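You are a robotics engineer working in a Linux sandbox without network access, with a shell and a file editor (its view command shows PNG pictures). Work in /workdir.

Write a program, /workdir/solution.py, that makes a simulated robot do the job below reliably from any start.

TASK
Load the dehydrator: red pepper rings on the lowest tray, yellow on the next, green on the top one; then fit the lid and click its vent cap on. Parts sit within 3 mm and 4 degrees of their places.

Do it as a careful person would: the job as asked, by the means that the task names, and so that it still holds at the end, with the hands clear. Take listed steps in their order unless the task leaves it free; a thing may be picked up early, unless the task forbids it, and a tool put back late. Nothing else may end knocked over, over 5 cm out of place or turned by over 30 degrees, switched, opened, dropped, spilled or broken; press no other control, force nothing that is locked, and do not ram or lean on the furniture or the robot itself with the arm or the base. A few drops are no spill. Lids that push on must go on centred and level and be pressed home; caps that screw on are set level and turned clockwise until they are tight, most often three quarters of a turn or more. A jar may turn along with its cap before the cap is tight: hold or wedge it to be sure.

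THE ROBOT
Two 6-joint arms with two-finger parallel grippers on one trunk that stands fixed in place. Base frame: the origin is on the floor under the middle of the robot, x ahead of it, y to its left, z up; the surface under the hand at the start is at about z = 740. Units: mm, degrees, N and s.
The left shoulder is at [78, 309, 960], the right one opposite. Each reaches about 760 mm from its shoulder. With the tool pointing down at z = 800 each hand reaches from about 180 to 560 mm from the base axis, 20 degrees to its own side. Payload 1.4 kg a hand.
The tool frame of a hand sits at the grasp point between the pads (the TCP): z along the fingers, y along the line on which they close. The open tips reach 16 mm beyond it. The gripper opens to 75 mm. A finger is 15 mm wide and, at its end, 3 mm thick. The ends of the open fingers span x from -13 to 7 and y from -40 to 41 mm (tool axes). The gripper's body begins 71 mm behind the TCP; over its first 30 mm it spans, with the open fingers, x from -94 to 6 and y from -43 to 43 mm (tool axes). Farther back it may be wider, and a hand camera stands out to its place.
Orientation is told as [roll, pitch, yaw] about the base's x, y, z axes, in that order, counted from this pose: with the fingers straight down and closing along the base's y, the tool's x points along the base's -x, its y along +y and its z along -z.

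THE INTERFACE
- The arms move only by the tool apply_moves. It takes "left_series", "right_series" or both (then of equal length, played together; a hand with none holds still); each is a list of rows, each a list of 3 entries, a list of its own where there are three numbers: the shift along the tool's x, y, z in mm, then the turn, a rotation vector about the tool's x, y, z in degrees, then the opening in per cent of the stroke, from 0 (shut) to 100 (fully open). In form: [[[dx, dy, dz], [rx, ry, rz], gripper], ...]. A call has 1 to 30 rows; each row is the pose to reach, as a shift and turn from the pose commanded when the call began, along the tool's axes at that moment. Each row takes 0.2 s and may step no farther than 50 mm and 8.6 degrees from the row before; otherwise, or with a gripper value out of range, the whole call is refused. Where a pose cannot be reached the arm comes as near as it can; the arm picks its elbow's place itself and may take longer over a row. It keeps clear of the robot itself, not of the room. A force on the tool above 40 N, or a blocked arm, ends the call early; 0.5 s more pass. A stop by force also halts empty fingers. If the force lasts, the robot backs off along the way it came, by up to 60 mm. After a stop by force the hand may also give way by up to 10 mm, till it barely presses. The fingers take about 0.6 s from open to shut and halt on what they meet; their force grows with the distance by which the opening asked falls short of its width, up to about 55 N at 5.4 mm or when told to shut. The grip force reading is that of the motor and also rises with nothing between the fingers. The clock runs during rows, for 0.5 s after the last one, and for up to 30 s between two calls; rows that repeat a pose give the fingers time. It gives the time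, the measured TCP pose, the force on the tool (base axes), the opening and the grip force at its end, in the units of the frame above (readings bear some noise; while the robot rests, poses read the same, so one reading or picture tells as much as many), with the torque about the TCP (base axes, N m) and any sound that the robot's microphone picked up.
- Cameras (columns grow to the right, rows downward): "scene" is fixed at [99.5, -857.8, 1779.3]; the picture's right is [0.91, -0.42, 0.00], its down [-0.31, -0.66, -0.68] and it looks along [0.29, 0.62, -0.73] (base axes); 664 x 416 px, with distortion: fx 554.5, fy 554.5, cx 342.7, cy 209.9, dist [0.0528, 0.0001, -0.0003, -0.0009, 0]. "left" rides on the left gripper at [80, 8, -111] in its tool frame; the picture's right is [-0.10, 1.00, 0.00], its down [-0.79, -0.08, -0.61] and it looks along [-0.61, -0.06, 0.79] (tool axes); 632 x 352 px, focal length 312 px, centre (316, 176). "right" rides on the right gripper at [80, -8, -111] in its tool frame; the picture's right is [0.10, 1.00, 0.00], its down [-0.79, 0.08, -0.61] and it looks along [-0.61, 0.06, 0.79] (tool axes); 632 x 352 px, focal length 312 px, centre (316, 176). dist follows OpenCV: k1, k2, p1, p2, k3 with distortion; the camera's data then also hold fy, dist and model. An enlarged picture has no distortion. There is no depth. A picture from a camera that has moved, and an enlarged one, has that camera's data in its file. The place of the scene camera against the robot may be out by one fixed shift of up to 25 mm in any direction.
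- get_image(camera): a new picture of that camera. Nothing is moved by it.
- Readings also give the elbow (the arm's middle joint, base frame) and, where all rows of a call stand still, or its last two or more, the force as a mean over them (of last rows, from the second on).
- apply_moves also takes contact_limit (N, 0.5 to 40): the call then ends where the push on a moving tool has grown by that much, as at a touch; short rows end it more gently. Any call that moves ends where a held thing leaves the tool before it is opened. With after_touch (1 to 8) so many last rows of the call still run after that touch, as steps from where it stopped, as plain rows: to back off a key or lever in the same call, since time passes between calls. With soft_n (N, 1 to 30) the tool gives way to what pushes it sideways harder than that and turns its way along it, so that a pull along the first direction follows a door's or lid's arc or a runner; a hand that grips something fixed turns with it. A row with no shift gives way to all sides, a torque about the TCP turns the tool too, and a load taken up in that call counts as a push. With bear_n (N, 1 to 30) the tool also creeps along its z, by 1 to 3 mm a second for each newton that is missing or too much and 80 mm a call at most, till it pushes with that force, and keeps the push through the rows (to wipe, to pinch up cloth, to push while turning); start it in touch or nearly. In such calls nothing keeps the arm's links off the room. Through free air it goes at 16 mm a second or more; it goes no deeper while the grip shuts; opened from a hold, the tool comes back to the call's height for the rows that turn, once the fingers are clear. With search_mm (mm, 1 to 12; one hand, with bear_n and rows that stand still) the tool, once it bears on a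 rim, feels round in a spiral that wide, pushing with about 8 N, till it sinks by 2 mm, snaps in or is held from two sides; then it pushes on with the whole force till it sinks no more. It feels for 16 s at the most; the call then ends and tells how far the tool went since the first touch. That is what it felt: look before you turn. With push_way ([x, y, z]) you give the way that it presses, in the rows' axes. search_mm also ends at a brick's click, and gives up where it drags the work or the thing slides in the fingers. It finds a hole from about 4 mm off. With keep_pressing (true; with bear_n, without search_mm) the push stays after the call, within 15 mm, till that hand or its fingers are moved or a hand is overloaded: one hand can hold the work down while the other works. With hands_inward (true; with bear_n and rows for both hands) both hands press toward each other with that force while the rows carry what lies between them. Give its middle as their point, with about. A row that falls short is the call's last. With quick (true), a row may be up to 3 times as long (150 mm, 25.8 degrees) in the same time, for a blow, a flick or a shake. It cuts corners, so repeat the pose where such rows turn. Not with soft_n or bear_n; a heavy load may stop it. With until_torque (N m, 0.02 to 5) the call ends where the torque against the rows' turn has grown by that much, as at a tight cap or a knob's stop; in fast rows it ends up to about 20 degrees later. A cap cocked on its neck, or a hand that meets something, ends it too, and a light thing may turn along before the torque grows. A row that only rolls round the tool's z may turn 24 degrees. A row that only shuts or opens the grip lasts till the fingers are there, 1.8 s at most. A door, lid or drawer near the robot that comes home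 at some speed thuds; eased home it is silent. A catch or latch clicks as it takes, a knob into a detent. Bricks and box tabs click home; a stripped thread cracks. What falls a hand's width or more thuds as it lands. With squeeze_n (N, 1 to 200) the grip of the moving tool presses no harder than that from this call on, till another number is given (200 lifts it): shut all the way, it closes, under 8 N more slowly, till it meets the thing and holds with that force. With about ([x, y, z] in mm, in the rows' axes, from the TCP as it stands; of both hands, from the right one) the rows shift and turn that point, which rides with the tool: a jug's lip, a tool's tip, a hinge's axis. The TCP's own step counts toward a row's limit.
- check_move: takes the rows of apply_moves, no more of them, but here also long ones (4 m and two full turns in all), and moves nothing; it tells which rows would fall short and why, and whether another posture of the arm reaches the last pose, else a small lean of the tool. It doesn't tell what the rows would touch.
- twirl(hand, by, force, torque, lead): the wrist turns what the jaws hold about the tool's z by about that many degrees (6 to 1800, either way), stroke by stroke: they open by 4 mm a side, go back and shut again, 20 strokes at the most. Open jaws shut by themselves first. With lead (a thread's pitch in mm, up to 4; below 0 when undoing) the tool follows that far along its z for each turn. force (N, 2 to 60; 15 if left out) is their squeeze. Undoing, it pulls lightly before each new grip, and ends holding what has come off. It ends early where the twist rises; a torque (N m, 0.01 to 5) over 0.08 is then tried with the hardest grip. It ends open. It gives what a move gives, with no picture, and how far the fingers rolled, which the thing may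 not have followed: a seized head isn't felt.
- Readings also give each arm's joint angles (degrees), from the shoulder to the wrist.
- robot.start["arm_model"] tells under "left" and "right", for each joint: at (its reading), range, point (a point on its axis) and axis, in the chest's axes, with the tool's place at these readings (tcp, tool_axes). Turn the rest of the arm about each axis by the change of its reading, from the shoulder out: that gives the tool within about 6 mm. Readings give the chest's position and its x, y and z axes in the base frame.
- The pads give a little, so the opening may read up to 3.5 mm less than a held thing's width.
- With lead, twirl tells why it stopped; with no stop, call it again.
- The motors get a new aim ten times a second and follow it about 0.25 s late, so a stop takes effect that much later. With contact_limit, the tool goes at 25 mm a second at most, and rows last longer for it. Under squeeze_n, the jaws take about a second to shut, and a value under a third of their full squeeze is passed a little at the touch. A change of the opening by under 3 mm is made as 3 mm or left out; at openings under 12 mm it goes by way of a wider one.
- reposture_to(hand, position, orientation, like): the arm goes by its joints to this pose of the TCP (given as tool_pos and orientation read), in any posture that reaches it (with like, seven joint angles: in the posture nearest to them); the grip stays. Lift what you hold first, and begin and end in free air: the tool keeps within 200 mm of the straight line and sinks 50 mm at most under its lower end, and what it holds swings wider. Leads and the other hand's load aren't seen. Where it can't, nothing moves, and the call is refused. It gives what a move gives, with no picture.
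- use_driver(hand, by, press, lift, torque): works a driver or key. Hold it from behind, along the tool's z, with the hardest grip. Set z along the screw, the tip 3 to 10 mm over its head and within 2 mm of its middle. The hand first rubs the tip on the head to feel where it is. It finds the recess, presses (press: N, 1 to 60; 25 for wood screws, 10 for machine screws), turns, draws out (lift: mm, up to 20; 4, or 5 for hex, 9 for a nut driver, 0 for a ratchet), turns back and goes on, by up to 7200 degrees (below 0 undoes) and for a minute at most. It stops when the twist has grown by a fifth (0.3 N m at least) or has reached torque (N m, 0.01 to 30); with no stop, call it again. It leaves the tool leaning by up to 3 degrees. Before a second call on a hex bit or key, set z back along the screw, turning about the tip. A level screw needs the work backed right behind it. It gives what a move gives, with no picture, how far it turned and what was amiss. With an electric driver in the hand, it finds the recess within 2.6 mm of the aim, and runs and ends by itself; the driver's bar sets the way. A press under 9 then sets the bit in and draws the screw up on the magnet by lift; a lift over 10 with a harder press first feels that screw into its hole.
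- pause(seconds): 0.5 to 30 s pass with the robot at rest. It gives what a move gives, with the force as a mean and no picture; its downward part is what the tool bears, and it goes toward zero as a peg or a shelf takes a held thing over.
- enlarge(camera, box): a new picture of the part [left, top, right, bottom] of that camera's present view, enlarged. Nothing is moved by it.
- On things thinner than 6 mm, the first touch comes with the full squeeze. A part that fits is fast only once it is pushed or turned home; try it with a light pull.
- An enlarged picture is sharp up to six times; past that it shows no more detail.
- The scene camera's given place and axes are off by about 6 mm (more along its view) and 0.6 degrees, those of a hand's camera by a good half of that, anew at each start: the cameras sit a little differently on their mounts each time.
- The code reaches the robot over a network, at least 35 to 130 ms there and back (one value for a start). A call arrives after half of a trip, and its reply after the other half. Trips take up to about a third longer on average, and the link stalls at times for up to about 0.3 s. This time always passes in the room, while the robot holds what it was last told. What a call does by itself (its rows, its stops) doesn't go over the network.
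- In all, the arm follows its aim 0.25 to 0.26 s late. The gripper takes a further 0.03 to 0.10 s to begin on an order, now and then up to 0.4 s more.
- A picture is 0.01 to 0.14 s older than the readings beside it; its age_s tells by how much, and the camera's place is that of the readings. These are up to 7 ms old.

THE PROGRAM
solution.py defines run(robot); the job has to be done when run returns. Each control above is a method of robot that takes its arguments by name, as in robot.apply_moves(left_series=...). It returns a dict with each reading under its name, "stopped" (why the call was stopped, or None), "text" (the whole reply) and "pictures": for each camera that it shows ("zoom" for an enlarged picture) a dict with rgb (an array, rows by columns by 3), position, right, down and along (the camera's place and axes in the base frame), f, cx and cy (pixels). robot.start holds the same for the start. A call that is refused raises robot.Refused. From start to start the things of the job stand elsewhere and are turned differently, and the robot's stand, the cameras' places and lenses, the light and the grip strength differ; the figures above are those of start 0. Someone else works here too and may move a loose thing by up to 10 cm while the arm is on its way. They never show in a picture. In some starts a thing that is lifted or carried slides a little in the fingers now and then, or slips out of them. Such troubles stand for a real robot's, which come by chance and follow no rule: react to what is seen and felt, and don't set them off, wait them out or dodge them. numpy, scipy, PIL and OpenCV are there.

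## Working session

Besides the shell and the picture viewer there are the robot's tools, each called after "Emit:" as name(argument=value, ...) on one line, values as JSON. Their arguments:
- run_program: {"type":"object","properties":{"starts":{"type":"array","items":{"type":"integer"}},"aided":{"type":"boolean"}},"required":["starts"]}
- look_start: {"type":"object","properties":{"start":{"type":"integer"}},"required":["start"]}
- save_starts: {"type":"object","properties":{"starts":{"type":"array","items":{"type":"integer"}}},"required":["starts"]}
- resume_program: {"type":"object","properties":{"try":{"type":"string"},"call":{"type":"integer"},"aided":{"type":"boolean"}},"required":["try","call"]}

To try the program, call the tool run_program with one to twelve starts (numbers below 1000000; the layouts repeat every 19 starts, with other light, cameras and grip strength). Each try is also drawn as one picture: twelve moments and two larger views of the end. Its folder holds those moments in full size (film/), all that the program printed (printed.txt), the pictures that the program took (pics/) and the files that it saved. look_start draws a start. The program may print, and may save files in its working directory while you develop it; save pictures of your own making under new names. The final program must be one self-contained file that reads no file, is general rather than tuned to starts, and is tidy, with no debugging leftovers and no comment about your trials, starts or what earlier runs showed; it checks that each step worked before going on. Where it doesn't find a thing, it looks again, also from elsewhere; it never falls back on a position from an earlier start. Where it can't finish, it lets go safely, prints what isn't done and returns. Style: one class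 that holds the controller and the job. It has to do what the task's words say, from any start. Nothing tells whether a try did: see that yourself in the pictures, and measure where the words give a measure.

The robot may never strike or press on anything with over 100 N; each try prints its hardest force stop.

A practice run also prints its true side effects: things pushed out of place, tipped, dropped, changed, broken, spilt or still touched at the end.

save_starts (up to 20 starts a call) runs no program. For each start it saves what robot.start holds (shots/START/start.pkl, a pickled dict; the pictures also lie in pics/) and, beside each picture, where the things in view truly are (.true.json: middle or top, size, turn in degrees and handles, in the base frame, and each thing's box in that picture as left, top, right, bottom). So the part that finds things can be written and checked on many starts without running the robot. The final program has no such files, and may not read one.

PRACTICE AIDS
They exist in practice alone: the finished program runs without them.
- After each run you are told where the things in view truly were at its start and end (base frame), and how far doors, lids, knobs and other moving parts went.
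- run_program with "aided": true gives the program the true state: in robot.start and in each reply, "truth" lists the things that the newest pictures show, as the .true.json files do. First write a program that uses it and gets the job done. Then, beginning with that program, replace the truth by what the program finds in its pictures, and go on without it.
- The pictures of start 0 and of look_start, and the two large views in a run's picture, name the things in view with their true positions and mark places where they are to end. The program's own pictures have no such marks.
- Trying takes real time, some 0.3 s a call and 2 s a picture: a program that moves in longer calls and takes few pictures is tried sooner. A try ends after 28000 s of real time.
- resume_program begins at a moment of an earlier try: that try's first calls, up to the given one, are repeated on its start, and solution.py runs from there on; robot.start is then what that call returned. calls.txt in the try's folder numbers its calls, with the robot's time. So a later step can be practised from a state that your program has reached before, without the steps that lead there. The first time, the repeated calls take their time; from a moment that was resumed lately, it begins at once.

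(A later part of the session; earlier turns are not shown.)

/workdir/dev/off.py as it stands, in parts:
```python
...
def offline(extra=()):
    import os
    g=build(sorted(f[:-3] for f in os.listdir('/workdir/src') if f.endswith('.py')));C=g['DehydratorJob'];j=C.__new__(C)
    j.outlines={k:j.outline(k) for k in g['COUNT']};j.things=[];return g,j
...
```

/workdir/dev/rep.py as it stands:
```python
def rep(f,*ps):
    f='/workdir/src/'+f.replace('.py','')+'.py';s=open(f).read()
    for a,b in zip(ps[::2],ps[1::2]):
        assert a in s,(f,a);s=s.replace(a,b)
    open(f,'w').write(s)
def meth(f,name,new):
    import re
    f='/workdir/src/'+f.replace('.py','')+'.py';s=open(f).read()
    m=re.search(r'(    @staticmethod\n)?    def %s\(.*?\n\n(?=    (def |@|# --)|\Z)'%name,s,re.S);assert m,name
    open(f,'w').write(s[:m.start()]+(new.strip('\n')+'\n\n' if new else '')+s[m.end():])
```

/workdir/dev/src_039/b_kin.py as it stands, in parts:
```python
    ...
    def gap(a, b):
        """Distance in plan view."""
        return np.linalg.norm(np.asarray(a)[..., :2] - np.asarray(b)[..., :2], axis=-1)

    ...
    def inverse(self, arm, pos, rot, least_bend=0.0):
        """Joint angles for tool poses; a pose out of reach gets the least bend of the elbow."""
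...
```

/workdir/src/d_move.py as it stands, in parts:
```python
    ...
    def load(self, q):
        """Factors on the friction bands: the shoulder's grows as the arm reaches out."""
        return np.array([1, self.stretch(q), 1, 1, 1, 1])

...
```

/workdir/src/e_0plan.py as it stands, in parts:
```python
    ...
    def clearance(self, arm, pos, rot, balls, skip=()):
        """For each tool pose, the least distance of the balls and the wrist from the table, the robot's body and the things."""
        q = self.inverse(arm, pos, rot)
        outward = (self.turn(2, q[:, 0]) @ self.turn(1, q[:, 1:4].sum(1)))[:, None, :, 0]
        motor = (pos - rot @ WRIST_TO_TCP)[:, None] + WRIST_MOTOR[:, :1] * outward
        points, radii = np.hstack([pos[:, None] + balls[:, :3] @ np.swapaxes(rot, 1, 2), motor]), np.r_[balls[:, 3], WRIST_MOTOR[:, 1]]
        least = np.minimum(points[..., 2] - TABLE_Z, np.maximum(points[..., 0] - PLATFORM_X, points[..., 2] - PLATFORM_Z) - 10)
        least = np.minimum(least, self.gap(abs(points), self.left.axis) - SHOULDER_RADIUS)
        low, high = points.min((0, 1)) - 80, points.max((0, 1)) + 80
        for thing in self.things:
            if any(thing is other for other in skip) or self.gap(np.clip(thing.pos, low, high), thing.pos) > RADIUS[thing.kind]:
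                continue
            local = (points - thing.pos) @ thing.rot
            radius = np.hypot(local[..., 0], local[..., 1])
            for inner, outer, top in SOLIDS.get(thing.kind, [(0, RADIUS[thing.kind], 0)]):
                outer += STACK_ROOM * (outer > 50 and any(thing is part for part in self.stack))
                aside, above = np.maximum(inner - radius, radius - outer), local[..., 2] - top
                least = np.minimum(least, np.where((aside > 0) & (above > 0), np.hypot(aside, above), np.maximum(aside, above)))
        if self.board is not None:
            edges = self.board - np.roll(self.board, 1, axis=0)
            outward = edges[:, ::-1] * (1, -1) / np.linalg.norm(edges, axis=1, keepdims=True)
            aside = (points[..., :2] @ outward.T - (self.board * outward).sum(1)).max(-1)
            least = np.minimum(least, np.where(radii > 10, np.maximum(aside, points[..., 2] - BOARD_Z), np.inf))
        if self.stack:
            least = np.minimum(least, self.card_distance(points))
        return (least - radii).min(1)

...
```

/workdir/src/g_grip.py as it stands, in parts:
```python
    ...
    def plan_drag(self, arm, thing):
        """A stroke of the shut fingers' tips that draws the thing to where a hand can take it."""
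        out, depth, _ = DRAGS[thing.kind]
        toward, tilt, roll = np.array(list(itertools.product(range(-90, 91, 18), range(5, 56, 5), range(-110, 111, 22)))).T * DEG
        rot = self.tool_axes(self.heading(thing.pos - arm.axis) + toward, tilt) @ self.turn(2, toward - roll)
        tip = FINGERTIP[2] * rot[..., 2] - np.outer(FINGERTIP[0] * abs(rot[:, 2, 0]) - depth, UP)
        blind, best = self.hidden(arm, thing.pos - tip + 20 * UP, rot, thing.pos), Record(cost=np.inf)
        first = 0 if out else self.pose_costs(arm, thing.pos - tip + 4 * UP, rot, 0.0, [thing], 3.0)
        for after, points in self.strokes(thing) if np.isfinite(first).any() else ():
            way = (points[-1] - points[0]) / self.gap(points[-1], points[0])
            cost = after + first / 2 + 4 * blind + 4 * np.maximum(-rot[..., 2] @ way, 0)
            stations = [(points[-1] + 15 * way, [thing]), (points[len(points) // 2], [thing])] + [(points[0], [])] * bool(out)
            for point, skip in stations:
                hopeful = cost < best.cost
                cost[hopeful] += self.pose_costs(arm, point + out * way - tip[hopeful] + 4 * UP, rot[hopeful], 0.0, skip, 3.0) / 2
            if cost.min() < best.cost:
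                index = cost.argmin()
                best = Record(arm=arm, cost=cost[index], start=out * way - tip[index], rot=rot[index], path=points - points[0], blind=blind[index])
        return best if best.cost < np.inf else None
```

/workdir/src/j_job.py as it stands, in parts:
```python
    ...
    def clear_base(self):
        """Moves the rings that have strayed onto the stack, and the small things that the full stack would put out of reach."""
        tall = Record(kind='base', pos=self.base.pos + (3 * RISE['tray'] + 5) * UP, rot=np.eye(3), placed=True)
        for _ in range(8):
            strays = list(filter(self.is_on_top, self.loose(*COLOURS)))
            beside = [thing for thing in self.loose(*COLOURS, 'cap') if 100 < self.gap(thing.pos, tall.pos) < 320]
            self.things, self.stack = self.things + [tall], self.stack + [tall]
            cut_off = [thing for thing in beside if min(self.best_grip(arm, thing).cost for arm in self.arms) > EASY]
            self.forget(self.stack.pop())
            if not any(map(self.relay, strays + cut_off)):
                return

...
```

```bash
cd /workdir/dev; python3 - <<'E'
from rep import *
rep('e_0plan',"for part in self.stack))","for part in self.stack[1:]))")
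rep('j_job',"tall = Record(kind='base', pos","tall = Record(kind='tray', pos")
rep('g_grip',"range(-90, 91, 18), range(5, 56, 5), range(-110, 111, 22)","range(-90, 91, 9), range(5, 56, 5), range(-110, 111, 11)")
E
cat > s17.py <<'E'
from off import *
g,j=offline();globals().update(g)
for R,ck,at in (('/workdir/runs/041_start57/','ck_1_clear_base.pkl',(672,171)),('/workdir/runs/041_start63/','ck_survey.pkl',(677,343))):
  vars(j).update(pickle.load(open(R+ck,'rb')));ring=min(j.things,key=lambda t:j.gap(t.pos,at));print(ring.pos,j.base.pos,j.card_foot)
  arm=j.left;p0=ring.pos.copy()
  for d in ((-10,0),(-5,3),(-3,-5),(0,0),(3,-4),(5,4),(10,0)):
    ring.pos=p0+(*d,0);t0=time.time();p=j.plan_drag(arm,ring)
    print(d,p and (round(p.cost,1),p.path[-1].round(),p.blind,np.degrees(j.inverse(arm,ring.pos+p.start,p.rot)).round()),round(time.time()-t0,1))
E
python3 s17.py; sed -n 26,48p ../runs/041_start63/log.txt | cut -c1-160
```

```text
[675.52 169.13 755.23] [498.91 173.54 802.15] 726.2725184231115
(-10, 0) (np.float64(15.0), array([-14.,  79.,   0.]), np.False_, array([  -9.,   77.,   21., -118.,    2.,   95.])) 0.3
(-5, 3) (np.float64(15.4), array([-14.,  79.,   0.]), np.False_, array([ -10.,   76.,   23., -119.,    5.,  107.])) 0.3
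(-3, -5) (np.float64(16.9), array([-21., 118.,   0.]), np.False_, array([ -10.,   74.,   28., -133.,  -16.,  -41.])) 0.3
(0, 0) (np.float64(17.5), array([-14.,  79.,   0.]), np.False_, array([ -10.,   75.,   26., -132.,  -16.,  -41.])) 0.3
(3, -4) (np.float64(17.2), array([-14.,  79.,   0.]), np.False_, array([ -10.,   77.,   22., -130.,  -16.,  -41.])) 0.3
(5, 4) (np.float64(16.6), array([-14.,  79.,   0.]), np.False_, array([  -9.,   77.,   21., -130.,  -16.,  -41.])) 0.3
(10, 0) (np.float64(15.7), array([-14.,  79.,   0.]), np.False_, array([  -5.,   79.,   21., -133.,  -14.,   52.])) 0.2
[680.35 342.97 755.41] [519.47 360.33 801.95] 750.4656864619545
(-10, 0) (np.float64(31.0), array([-30., -77.,   0.]), np.False_, array([   2.,   76.,   22., -116.,   -8.,  -96.])) 0.3
(-5, 3) (np.float64(30.7), array([-31., -76.,   0.]), np.False_, array([   3.,   75.,   25., -118.,   -9., -107.])) 0.3
(-3, -5) (np.float64(15.4), array([-14., -79.,   0.]), np.False_, array([   1.,   74.,   28., -121.,   -5., -107.])) 0.3
(0, 0) (np.float64(16.1), array([-14., -79.,   0.]), np.False_, array([   2.,   75.,   25., -120.,   -5., -107.])) 0.3
(3, -4) (np.float64(17.3), array([-14., -79.,   0.]), np.False_, array([   1.,   77.,   22., -118.,   -5., -107.])) 0.3
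(5, 4) (np.float64(21.8), array([-14., -79.,   0.]), np.True_, array([  -1.,   77.,   24., -133.,   13.,  -21.])) 0.3
(10, 0) (np.float64(20.9), array([-14., -79.,   0.]), np.True_, array([  -2.,   79.,   21., -132.,   13.,  -31.])) 0.3
>add_part 95 tray
>check_part 95 tray
   refit v45 base [518.9 359.9 802. ] yaw -179.0 lean 0.1 d [-0.6 -0.5  0. ] m 0.99 s 0.88  | true [509. 362. 802.] -89.0 0
>clear_base 97
>relay 97 green [680.3 343.  755.4] yaw -29.6 lean 0.0
>inspect 97 left green [680.3 343.  755.4] yaw -29.6 lean 0.0
>drag 99 green [677.7 343.  755.8] yaw -28.8 lean 1.3 cost 33.1 tilt 30
   settle 0 moves [ 1.2 -0.1  2.6] [ 0.  -0.3 -0.1]
>inspect 110 left green [643.5 269.4 755.8] yaw -28.8 lean 1.3
>relay 112 green [648.8 271.8 753.1] yaw -11.1 lean 1.0
>inspect 112 left green [648.8 271.8 753.1] yaw -11.1 lean 1.0
>drag 114 green [649.  272.  754.1] yaw -10.9 lean 0.8 cost 27.7 tilt 15
   refit v49 green [647.2 270.2 756.2] yaw -11.4 lean 0.5 d [-1.7 -1.8  2.1] m 0.70 s 0.80  | true [638. 276. 756.] -10.0 0
   refit v50 green [646.4 273.1 755.1] yaw -10.7 lean 0.5 d [-0.8  2.9 -1.1] m 0.75 s 0.79  | true [638. 276. 756.] -10.0 0
   settle 0 moves [ 0.5 -0.1 -0.2] [-0.  -0.  -0.2]
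>inspect 126 left green [620.1 247.1 755.1] yaw -10.7 lean 0.5
>relay 129 red [644.9 184.7 756.1] yaw 23.8 lean 0.4
>inspect 129 left red [644.9 184.7 756.1] yaw 23.8 lean 0.4
>take 131 left red [643.4 187.3 757.1] yaw 25.2 lean 0.7 cost 6.6 tilt 30
   refit v53 red [643.3 184.  757.5] yaw 25.0 lean 0.5 d [-0.1 -3.3  0.4] m 0.69 s 1.00  | true [635. 190. 756.] -65.0 0
   refit v54 red [643.9 186.6 757.4] yaw 24.9 lean 0.4 d [ 0.6  2.7 -0.1] m 0.79 s 1.00  | true [635. 190. 756.] -65.0 0
   settle 0 moves [0.6 0.1 1.3] [ 0.1 -0.3  0.1]
   grip 137 0 -> 54.1 7.1
```

```bash
cd /workdir; f(){ n=$(grep -n "$2" runs/041_start$1/log.txt | sed -n ${5:-1}p | cut -d: -f1); echo "--- $1"; sed -n "$((n-$3)),$((n+$4))p" runs/041_start$1/log.txt | grep -v "set_down" | cut -c1-175; }; f 74 "TEXT 666" 5 14; f 59 "set_aside" 8 3;  f 59 "STOPPED" 5 16; f 59 "STOPPED" 5 22 2
```

```text
--- 74
<check_rings empty 1
>inspect 659 left green [ 244.2 -236.7  772.4] yaw 33.4 lean 1.5
>take 661 left green [ 245.1 -239.9  769.3] yaw 33.3 lean 2.7 cost 9.3 tilt 20
   refit v289 green [ 242.8 -237.5  773.7] yaw 33.1 lean 1.9 d [-2.3  2.5  4.4] m 0.85 s 1.00  | true [ 238. -235.  766.] 33.0 0
   refit v290 green [ 239.2 -238.3  773.5] yaw 32.9 lean 1.8 d [-3.7 -0.8 -0.2] m 0.79 s 1.00  | true [ 238. -235.  766.] 33.0 0
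  !! TEXT 666 apply_moves ["left hand out of reach, approached as far as the arm can: row 6 (row 6: the arm would meet the robot's body; short by 5.0 mm and 0.0 degrees)", "le
    mv 667 l dq [-0.2  1.3  0.8 -1.6 -0.6  0.2] err [ 0.   -0.85 -0.48  1.05  0.59  0.08] xyz [1.7 0.1 9.6] FAIL
<take FAILED
>check_rings 668 green
   refit v291 tray [417.7 220.1 882.5] yaw -39.5 lean 0.0 d [-0.6 -1.6 -0.7] m 0.92 s 0.46  | true [413. 218. 883.] -39.0 0
   refit v291 green [379.  258.7 868.4] yaw 2.4 lean 0.6 d [0.2 0.3 0. ] m 0.80 s 0.74  | true [374. 256. 869.] -179.0 0
   refit v291 green [456.8 180.6 868.4] yaw -0.0 lean 0.5 d [-0.2 -0.2 -0. ] m 0.80 s 1.00  | true [452. 179. 869.] 0.0 0
   refit v291 green [378.9 182.6 868.4] yaw 179.1 lean 0.3 d [-0.1  0.1 -0. ] m 0.77 s 1.00  | true [374. 180. 869.] 90.0 0
<check_rings empty 1
>relay 670 green [ 239.2 -238.3  773.5] yaw 32.9 lean 1.8
>inspect 670 right green [ 239.2 -238.3  773.5] yaw 32.9 lean 1.8
>take 673 right green [ 227.1 -232.   766.2] yaw 30.8 lean 2.4 cost 1.0 tilt 15
   refit v293 green [ 226.8 -230.2  765.7] yaw 30.7 lean 2.2 d [-0.3  1.8 -0.4] m 0.85 s 1.00  | true [ 238. -235.  766.] 33.0 0
   refit v294 green [ 226.2 -229.3  765.2] yaw 31.2 lean 1.4 d [-0.5  0.9 -0.5] m 0.79 s 1.00  | true [ 238. -235.  766.] 33.0 0
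   settle 2 moves [-1.4 -0.5  1.1] [0.  0.3 0.2]
--- 59
<check_rings empty 1
>inspect 239 left red [230.1 -58.5 757.2] yaw 23.1 lean 1.0
>take 241 left red [231.9 -69.9 765.1] yaw 22.7 lean 2.2 cost 10.8 tilt 20
   refit v106 red [234.2 -68.3 768.6] yaw 23.1 lean 2.1 d [2.4 1.6 3.5] m 0.84 s 1.00  | true [239. -64. 766.] 23.0 0
   refit v107 red [231.5 -68.9 768.4] yaw 22.2 lean 3.2 d [-2.8 -0.6 -0.2] m 0.79 s 1.00  | true [239. -64. 766.] 23.0 0
   settle 0 moves [0.1 0.5 0.7] [ 0.3 -0.1 -0. ]
   grip 248 0 -> 52.2 4.8
   refit v108 red [233.1 -68.7 808.8] yaw 21.6 lean 2.9 d [1.6 0.9 0.3] m 0.73 s 0.80  | true [239. -65. 807.] 23.0 0
>set_aside 250 left
   refit v109 red [393.   16.7 799.4] yaw -130.1 lean 1.0 d [-0.2 -0.1 -0.8] m 0.77 s 0.81  | true [401.  21. 798.] -127.0 2
   grip 256 64.2 -> 64.2 0.0
--- 59
>take 570 left tray [525.3 508.8 775.4] yaw 0.0 lean 0.4 cost 1.3 tilt 15
   refit v249 tray [525.7 508.  776. ] yaw -1.2 lean 0.6 d [ 0.3 -0.8  0.6] m 0.90 s 0.69  | true [528. 509. 774.] -11.0 0
   refit v250 tray [525.  510.6 776. ] yaw -0.8 lean 0.5 d [-0.7  2.6  0.1] m 0.87 s 0.69  | true [528. 509. 774.] -11.0 0
   settle 0 moves [-0.1 -0.2 -0.1] [0.  0.3 0. ]
   grip 576 0 -> 33.6 29.4
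  !! STOPPED 577 apply_moves stopped in row 13 (left hand): the held thing left the tool; the commanded pose is now the measured one
    mv 578 l dq [ 0.  -3.2 -3.3  6.5 -0.  -0. ] err [-0.   -0.01 -0.04 -0.28 -0.03  0.  ] xyz [1.3 0.5 0.4] FAIL
>set_aside 579 left
   grip 580 75.0 -> 75.0 0.0
<take FAILED
>check_part 582 tray
   refit v253 tray [436.5 219.5 855.8] yaw -66.8 lean 0.0 d [-0.4  1.6 -0.7] m 0.92 s 0.42  | true [440. 220. 856.] -57.0 0
>clear_base 584
CHECKPOINT 3_clear_base call 584 time 1241.2
>inspect 584 left tray [523.6 508.5 774.9] yaw 0.0 lean 0.4
>rehearse 586 cost 1.3 tilt 10
   refit v255 tray [436.7 218.9 855.9] yaw -66.4 lean 0.0 d [ 0.2 -0.5  0.1] m 0.90 s 0.31  | true [440. 220. 856.] -57.0 0
   refit v256 tray [436.9 219.  856.4] yaw -66.6 lean 0.1 d [0.2 0.  0.5] m 0.90 s 0.30  | true [440. 220. 856.] -57.0 0
>take 591 left tray [524.1 507.4 775.3] yaw 0.0 lean 0.3 cost 1.3 tilt 10
   refit v257 tray [524.5 507.7 776.2] yaw -1.2 lean 0.6 d [0.3 0.2 0.9] m 0.91 s 0.70  | true [526. 509. 774.] -11.0 0
   refit v258 tray [522.9 510.1 776. ] yaw -1.0 lean 0.6 d [-1.6  2.4 -0.1] m 0.90 s 0.68  | true [526. 509. 774.] -11.0 0
   settle 2 moves [1.  0.2 1.2] [-0.  -0.2  0.1]
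--- 59
>take 827 left lid [340.2 -62.1 788.9] yaw 0.0 lean 1.0 cost 0.2 tilt 5
   refit v359 lid [339.6 -61.8 790. ] yaw -0.0 lean 0.7 d [-0.6  0.3  1.1] m 0.91 s 0.73  
   refit v360 lid [338.3 -63.1 790.2] yaw -0.0 lean 0.6 d [-1.3 -1.3  0.2] m 0.92 s 0.73  
   settle 0 moves [ 0.   0.1 -0.3] [0.1 0.  0. ]
   grip 833 0 -> 34.0 30.1
  !! STOPPED 834 apply_moves stopped in row 9 (left hand): the held thing left the tool; the commanded pose is now the measured one
    mv 835 l dq [ 0.  -2.7 -4.3  7.  -0.   0. ] err [ 0.    0.37  0.35 -0.56  0.   -0.  ] xyz [-0.1  0.2 -4.4] FAIL
>set_aside 836 left
   grip 837 75.0 -> 75.0 0.1
<take FAILED
>check_part 839 lid
   refit v363 tray [436.  217.1 882.6] yaw -37.0 lean 0.1 d [ 0.1 -0.4 -0.3] m 0.92 s 0.40  | true [440. 220. 883.] -47.0 0
>clear_base 841
CHECKPOINT 4_clear_base call 841 time 1723.0
>inspect 841 left lid [337.1 -62.6 788.7] yaw -0.0 lean 1.0
>rehearse 843 cost 0.2 tilt 5
   refit v365 tray [435.9 217.8 883. ] yaw -36.9 lean 0.2 d [-0.1  0.8  0.4] m 0.91 s 0.34  | true [440. 220. 883.] -47.0 0
   refit v366 tray [436.  218.6 883. ] yaw -36.7 lean 0.0 d [ 0.1  0.8 -0. ] m 0.86 s 0.32  | true [440. 220. 883.] -47.0 0
>take 848 left lid [338.3 -61.3 789.1] yaw 0.0 lean 1.0 cost 0.2 tilt 5
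   refit v367 lid [338.5 -60.6 790.2] yaw -0.0 lean 0.7 d [0.1 0.7 1.2] m 0.97 s 0.73  
   refit v368 lid [336.9 -61.8 790.2] yaw -0.0 lean 0.7 d [-1.6 -1.2 -0.1] m 0.92 s 0.72  
   settle 0 moves [-0.1 -0.1 -0. ] [ 0.  -0.   0.1]
   grip 854 0 -> 34.0 29.8
   refit v369 lid [335.4 -60.5 825.2] yaw -0.0 lean 0.6 d [-0.1 -0.3  0.8] m 0.74 s 0.58  
   refit v370 lid [435.4 218.7 952.2] yaw 42.7 lean 0.1 d [-0.2  0.2  0.3] m 0.62 s 0.57  
>seat 858 left lid [436.  218.6 914.5] yaw 43.0 lean 0.0
   settle 5 moves [-0.2  0.5  0. ] [ 0.2 -0.1  0.4]
   refit v371 lid [436.6 218.8 914.7] yaw 43.4 lean 0.2 d [ 0.1  0.  -0. ] m 0.73 s 0.57  
```

```bash
cd /workdir; ls; cat mk.sh; wc -l src/*; ls dev | head -80
```

```text
__pycache__
dev
mk.sh
pics
runs
shots
solution.py
src
start0
#!/bin/bash
# usage: mk.sh [experiment [checkpoint file]]
cd /workdir; cat src/[a-y]_*.py > solution.py
if [ -n "$1" ]; then cat dev/dbg.py >> solution.py
  if [ -n "$2" ]; then python3 -c "
import sys,base64,pickle
b=open('$2','rb').read();print('import base64;STATE=base64.b64decode(%r)'%base64.b64encode(b));print('call',pickle.loads(b)['ncall'],file=sys.stderr)" >> solution.py; fi
  cat dev/$1.py >> solution.py
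else cat src/z_*.py >> solution.py; fi
python3 -m py_compile solution.py && echo built
  104 src/a_head.py
   15 src/b_0init.py
   70 src/b_kin.py
  258 src/c_see.py
  135 src/c_see2.py
  143 src/d_move.py
  112 src/e_0plan.py
   44 src/e_cal.py
   28 src/e_cal2.py
  102 src/f_track.py
  130 src/g_grip.py
  168 src/h_stack.py
  223 src/i_hand.py
  159 src/j_job.py
    3 src/z_run.py
 1694 total
base.py
basefits.pkl
bf2.pkl
card.py
d_0_left.png
d_0_right.png
d_18_left.png
d_18_right.png
d_5_left.png
d_5_right.png
d_b0.png
d_b1.png
d_b2.png
d_b3.png
d_b4.png
d_b5.png
d_b6.png
d_b7.png
d_l0.png
d_l1.png
d_t0.png
d_t1.png
d_t2.png
d_t3.png
dbg.py
e1.py
e2.py
e3.py
e4.py
e5.py
e6.py
err010.pkl
ev.py
exp.py
full.py
k1.py
k10.py
k11.py
k2.py
k3.py
k4.py
k5.py
k6.py
k7.py
k8.py
k9.py
kin.py
lay.png
lay.py
lg.sh
m1.png
m2.png
mkstate.py
mont.py
o1.txt
o2.txt
off.py
p1.py
p35.py
p36.py
prep.py
prof.py
q1.py
q10.py
q11.py
q12.py
q13.py
q14.py
q2.py
q20.py
q21.py
q22.py
q23.py
q24.py
q25.py
q26.py
q27.py
q28.py
q29.py
q3.py
```

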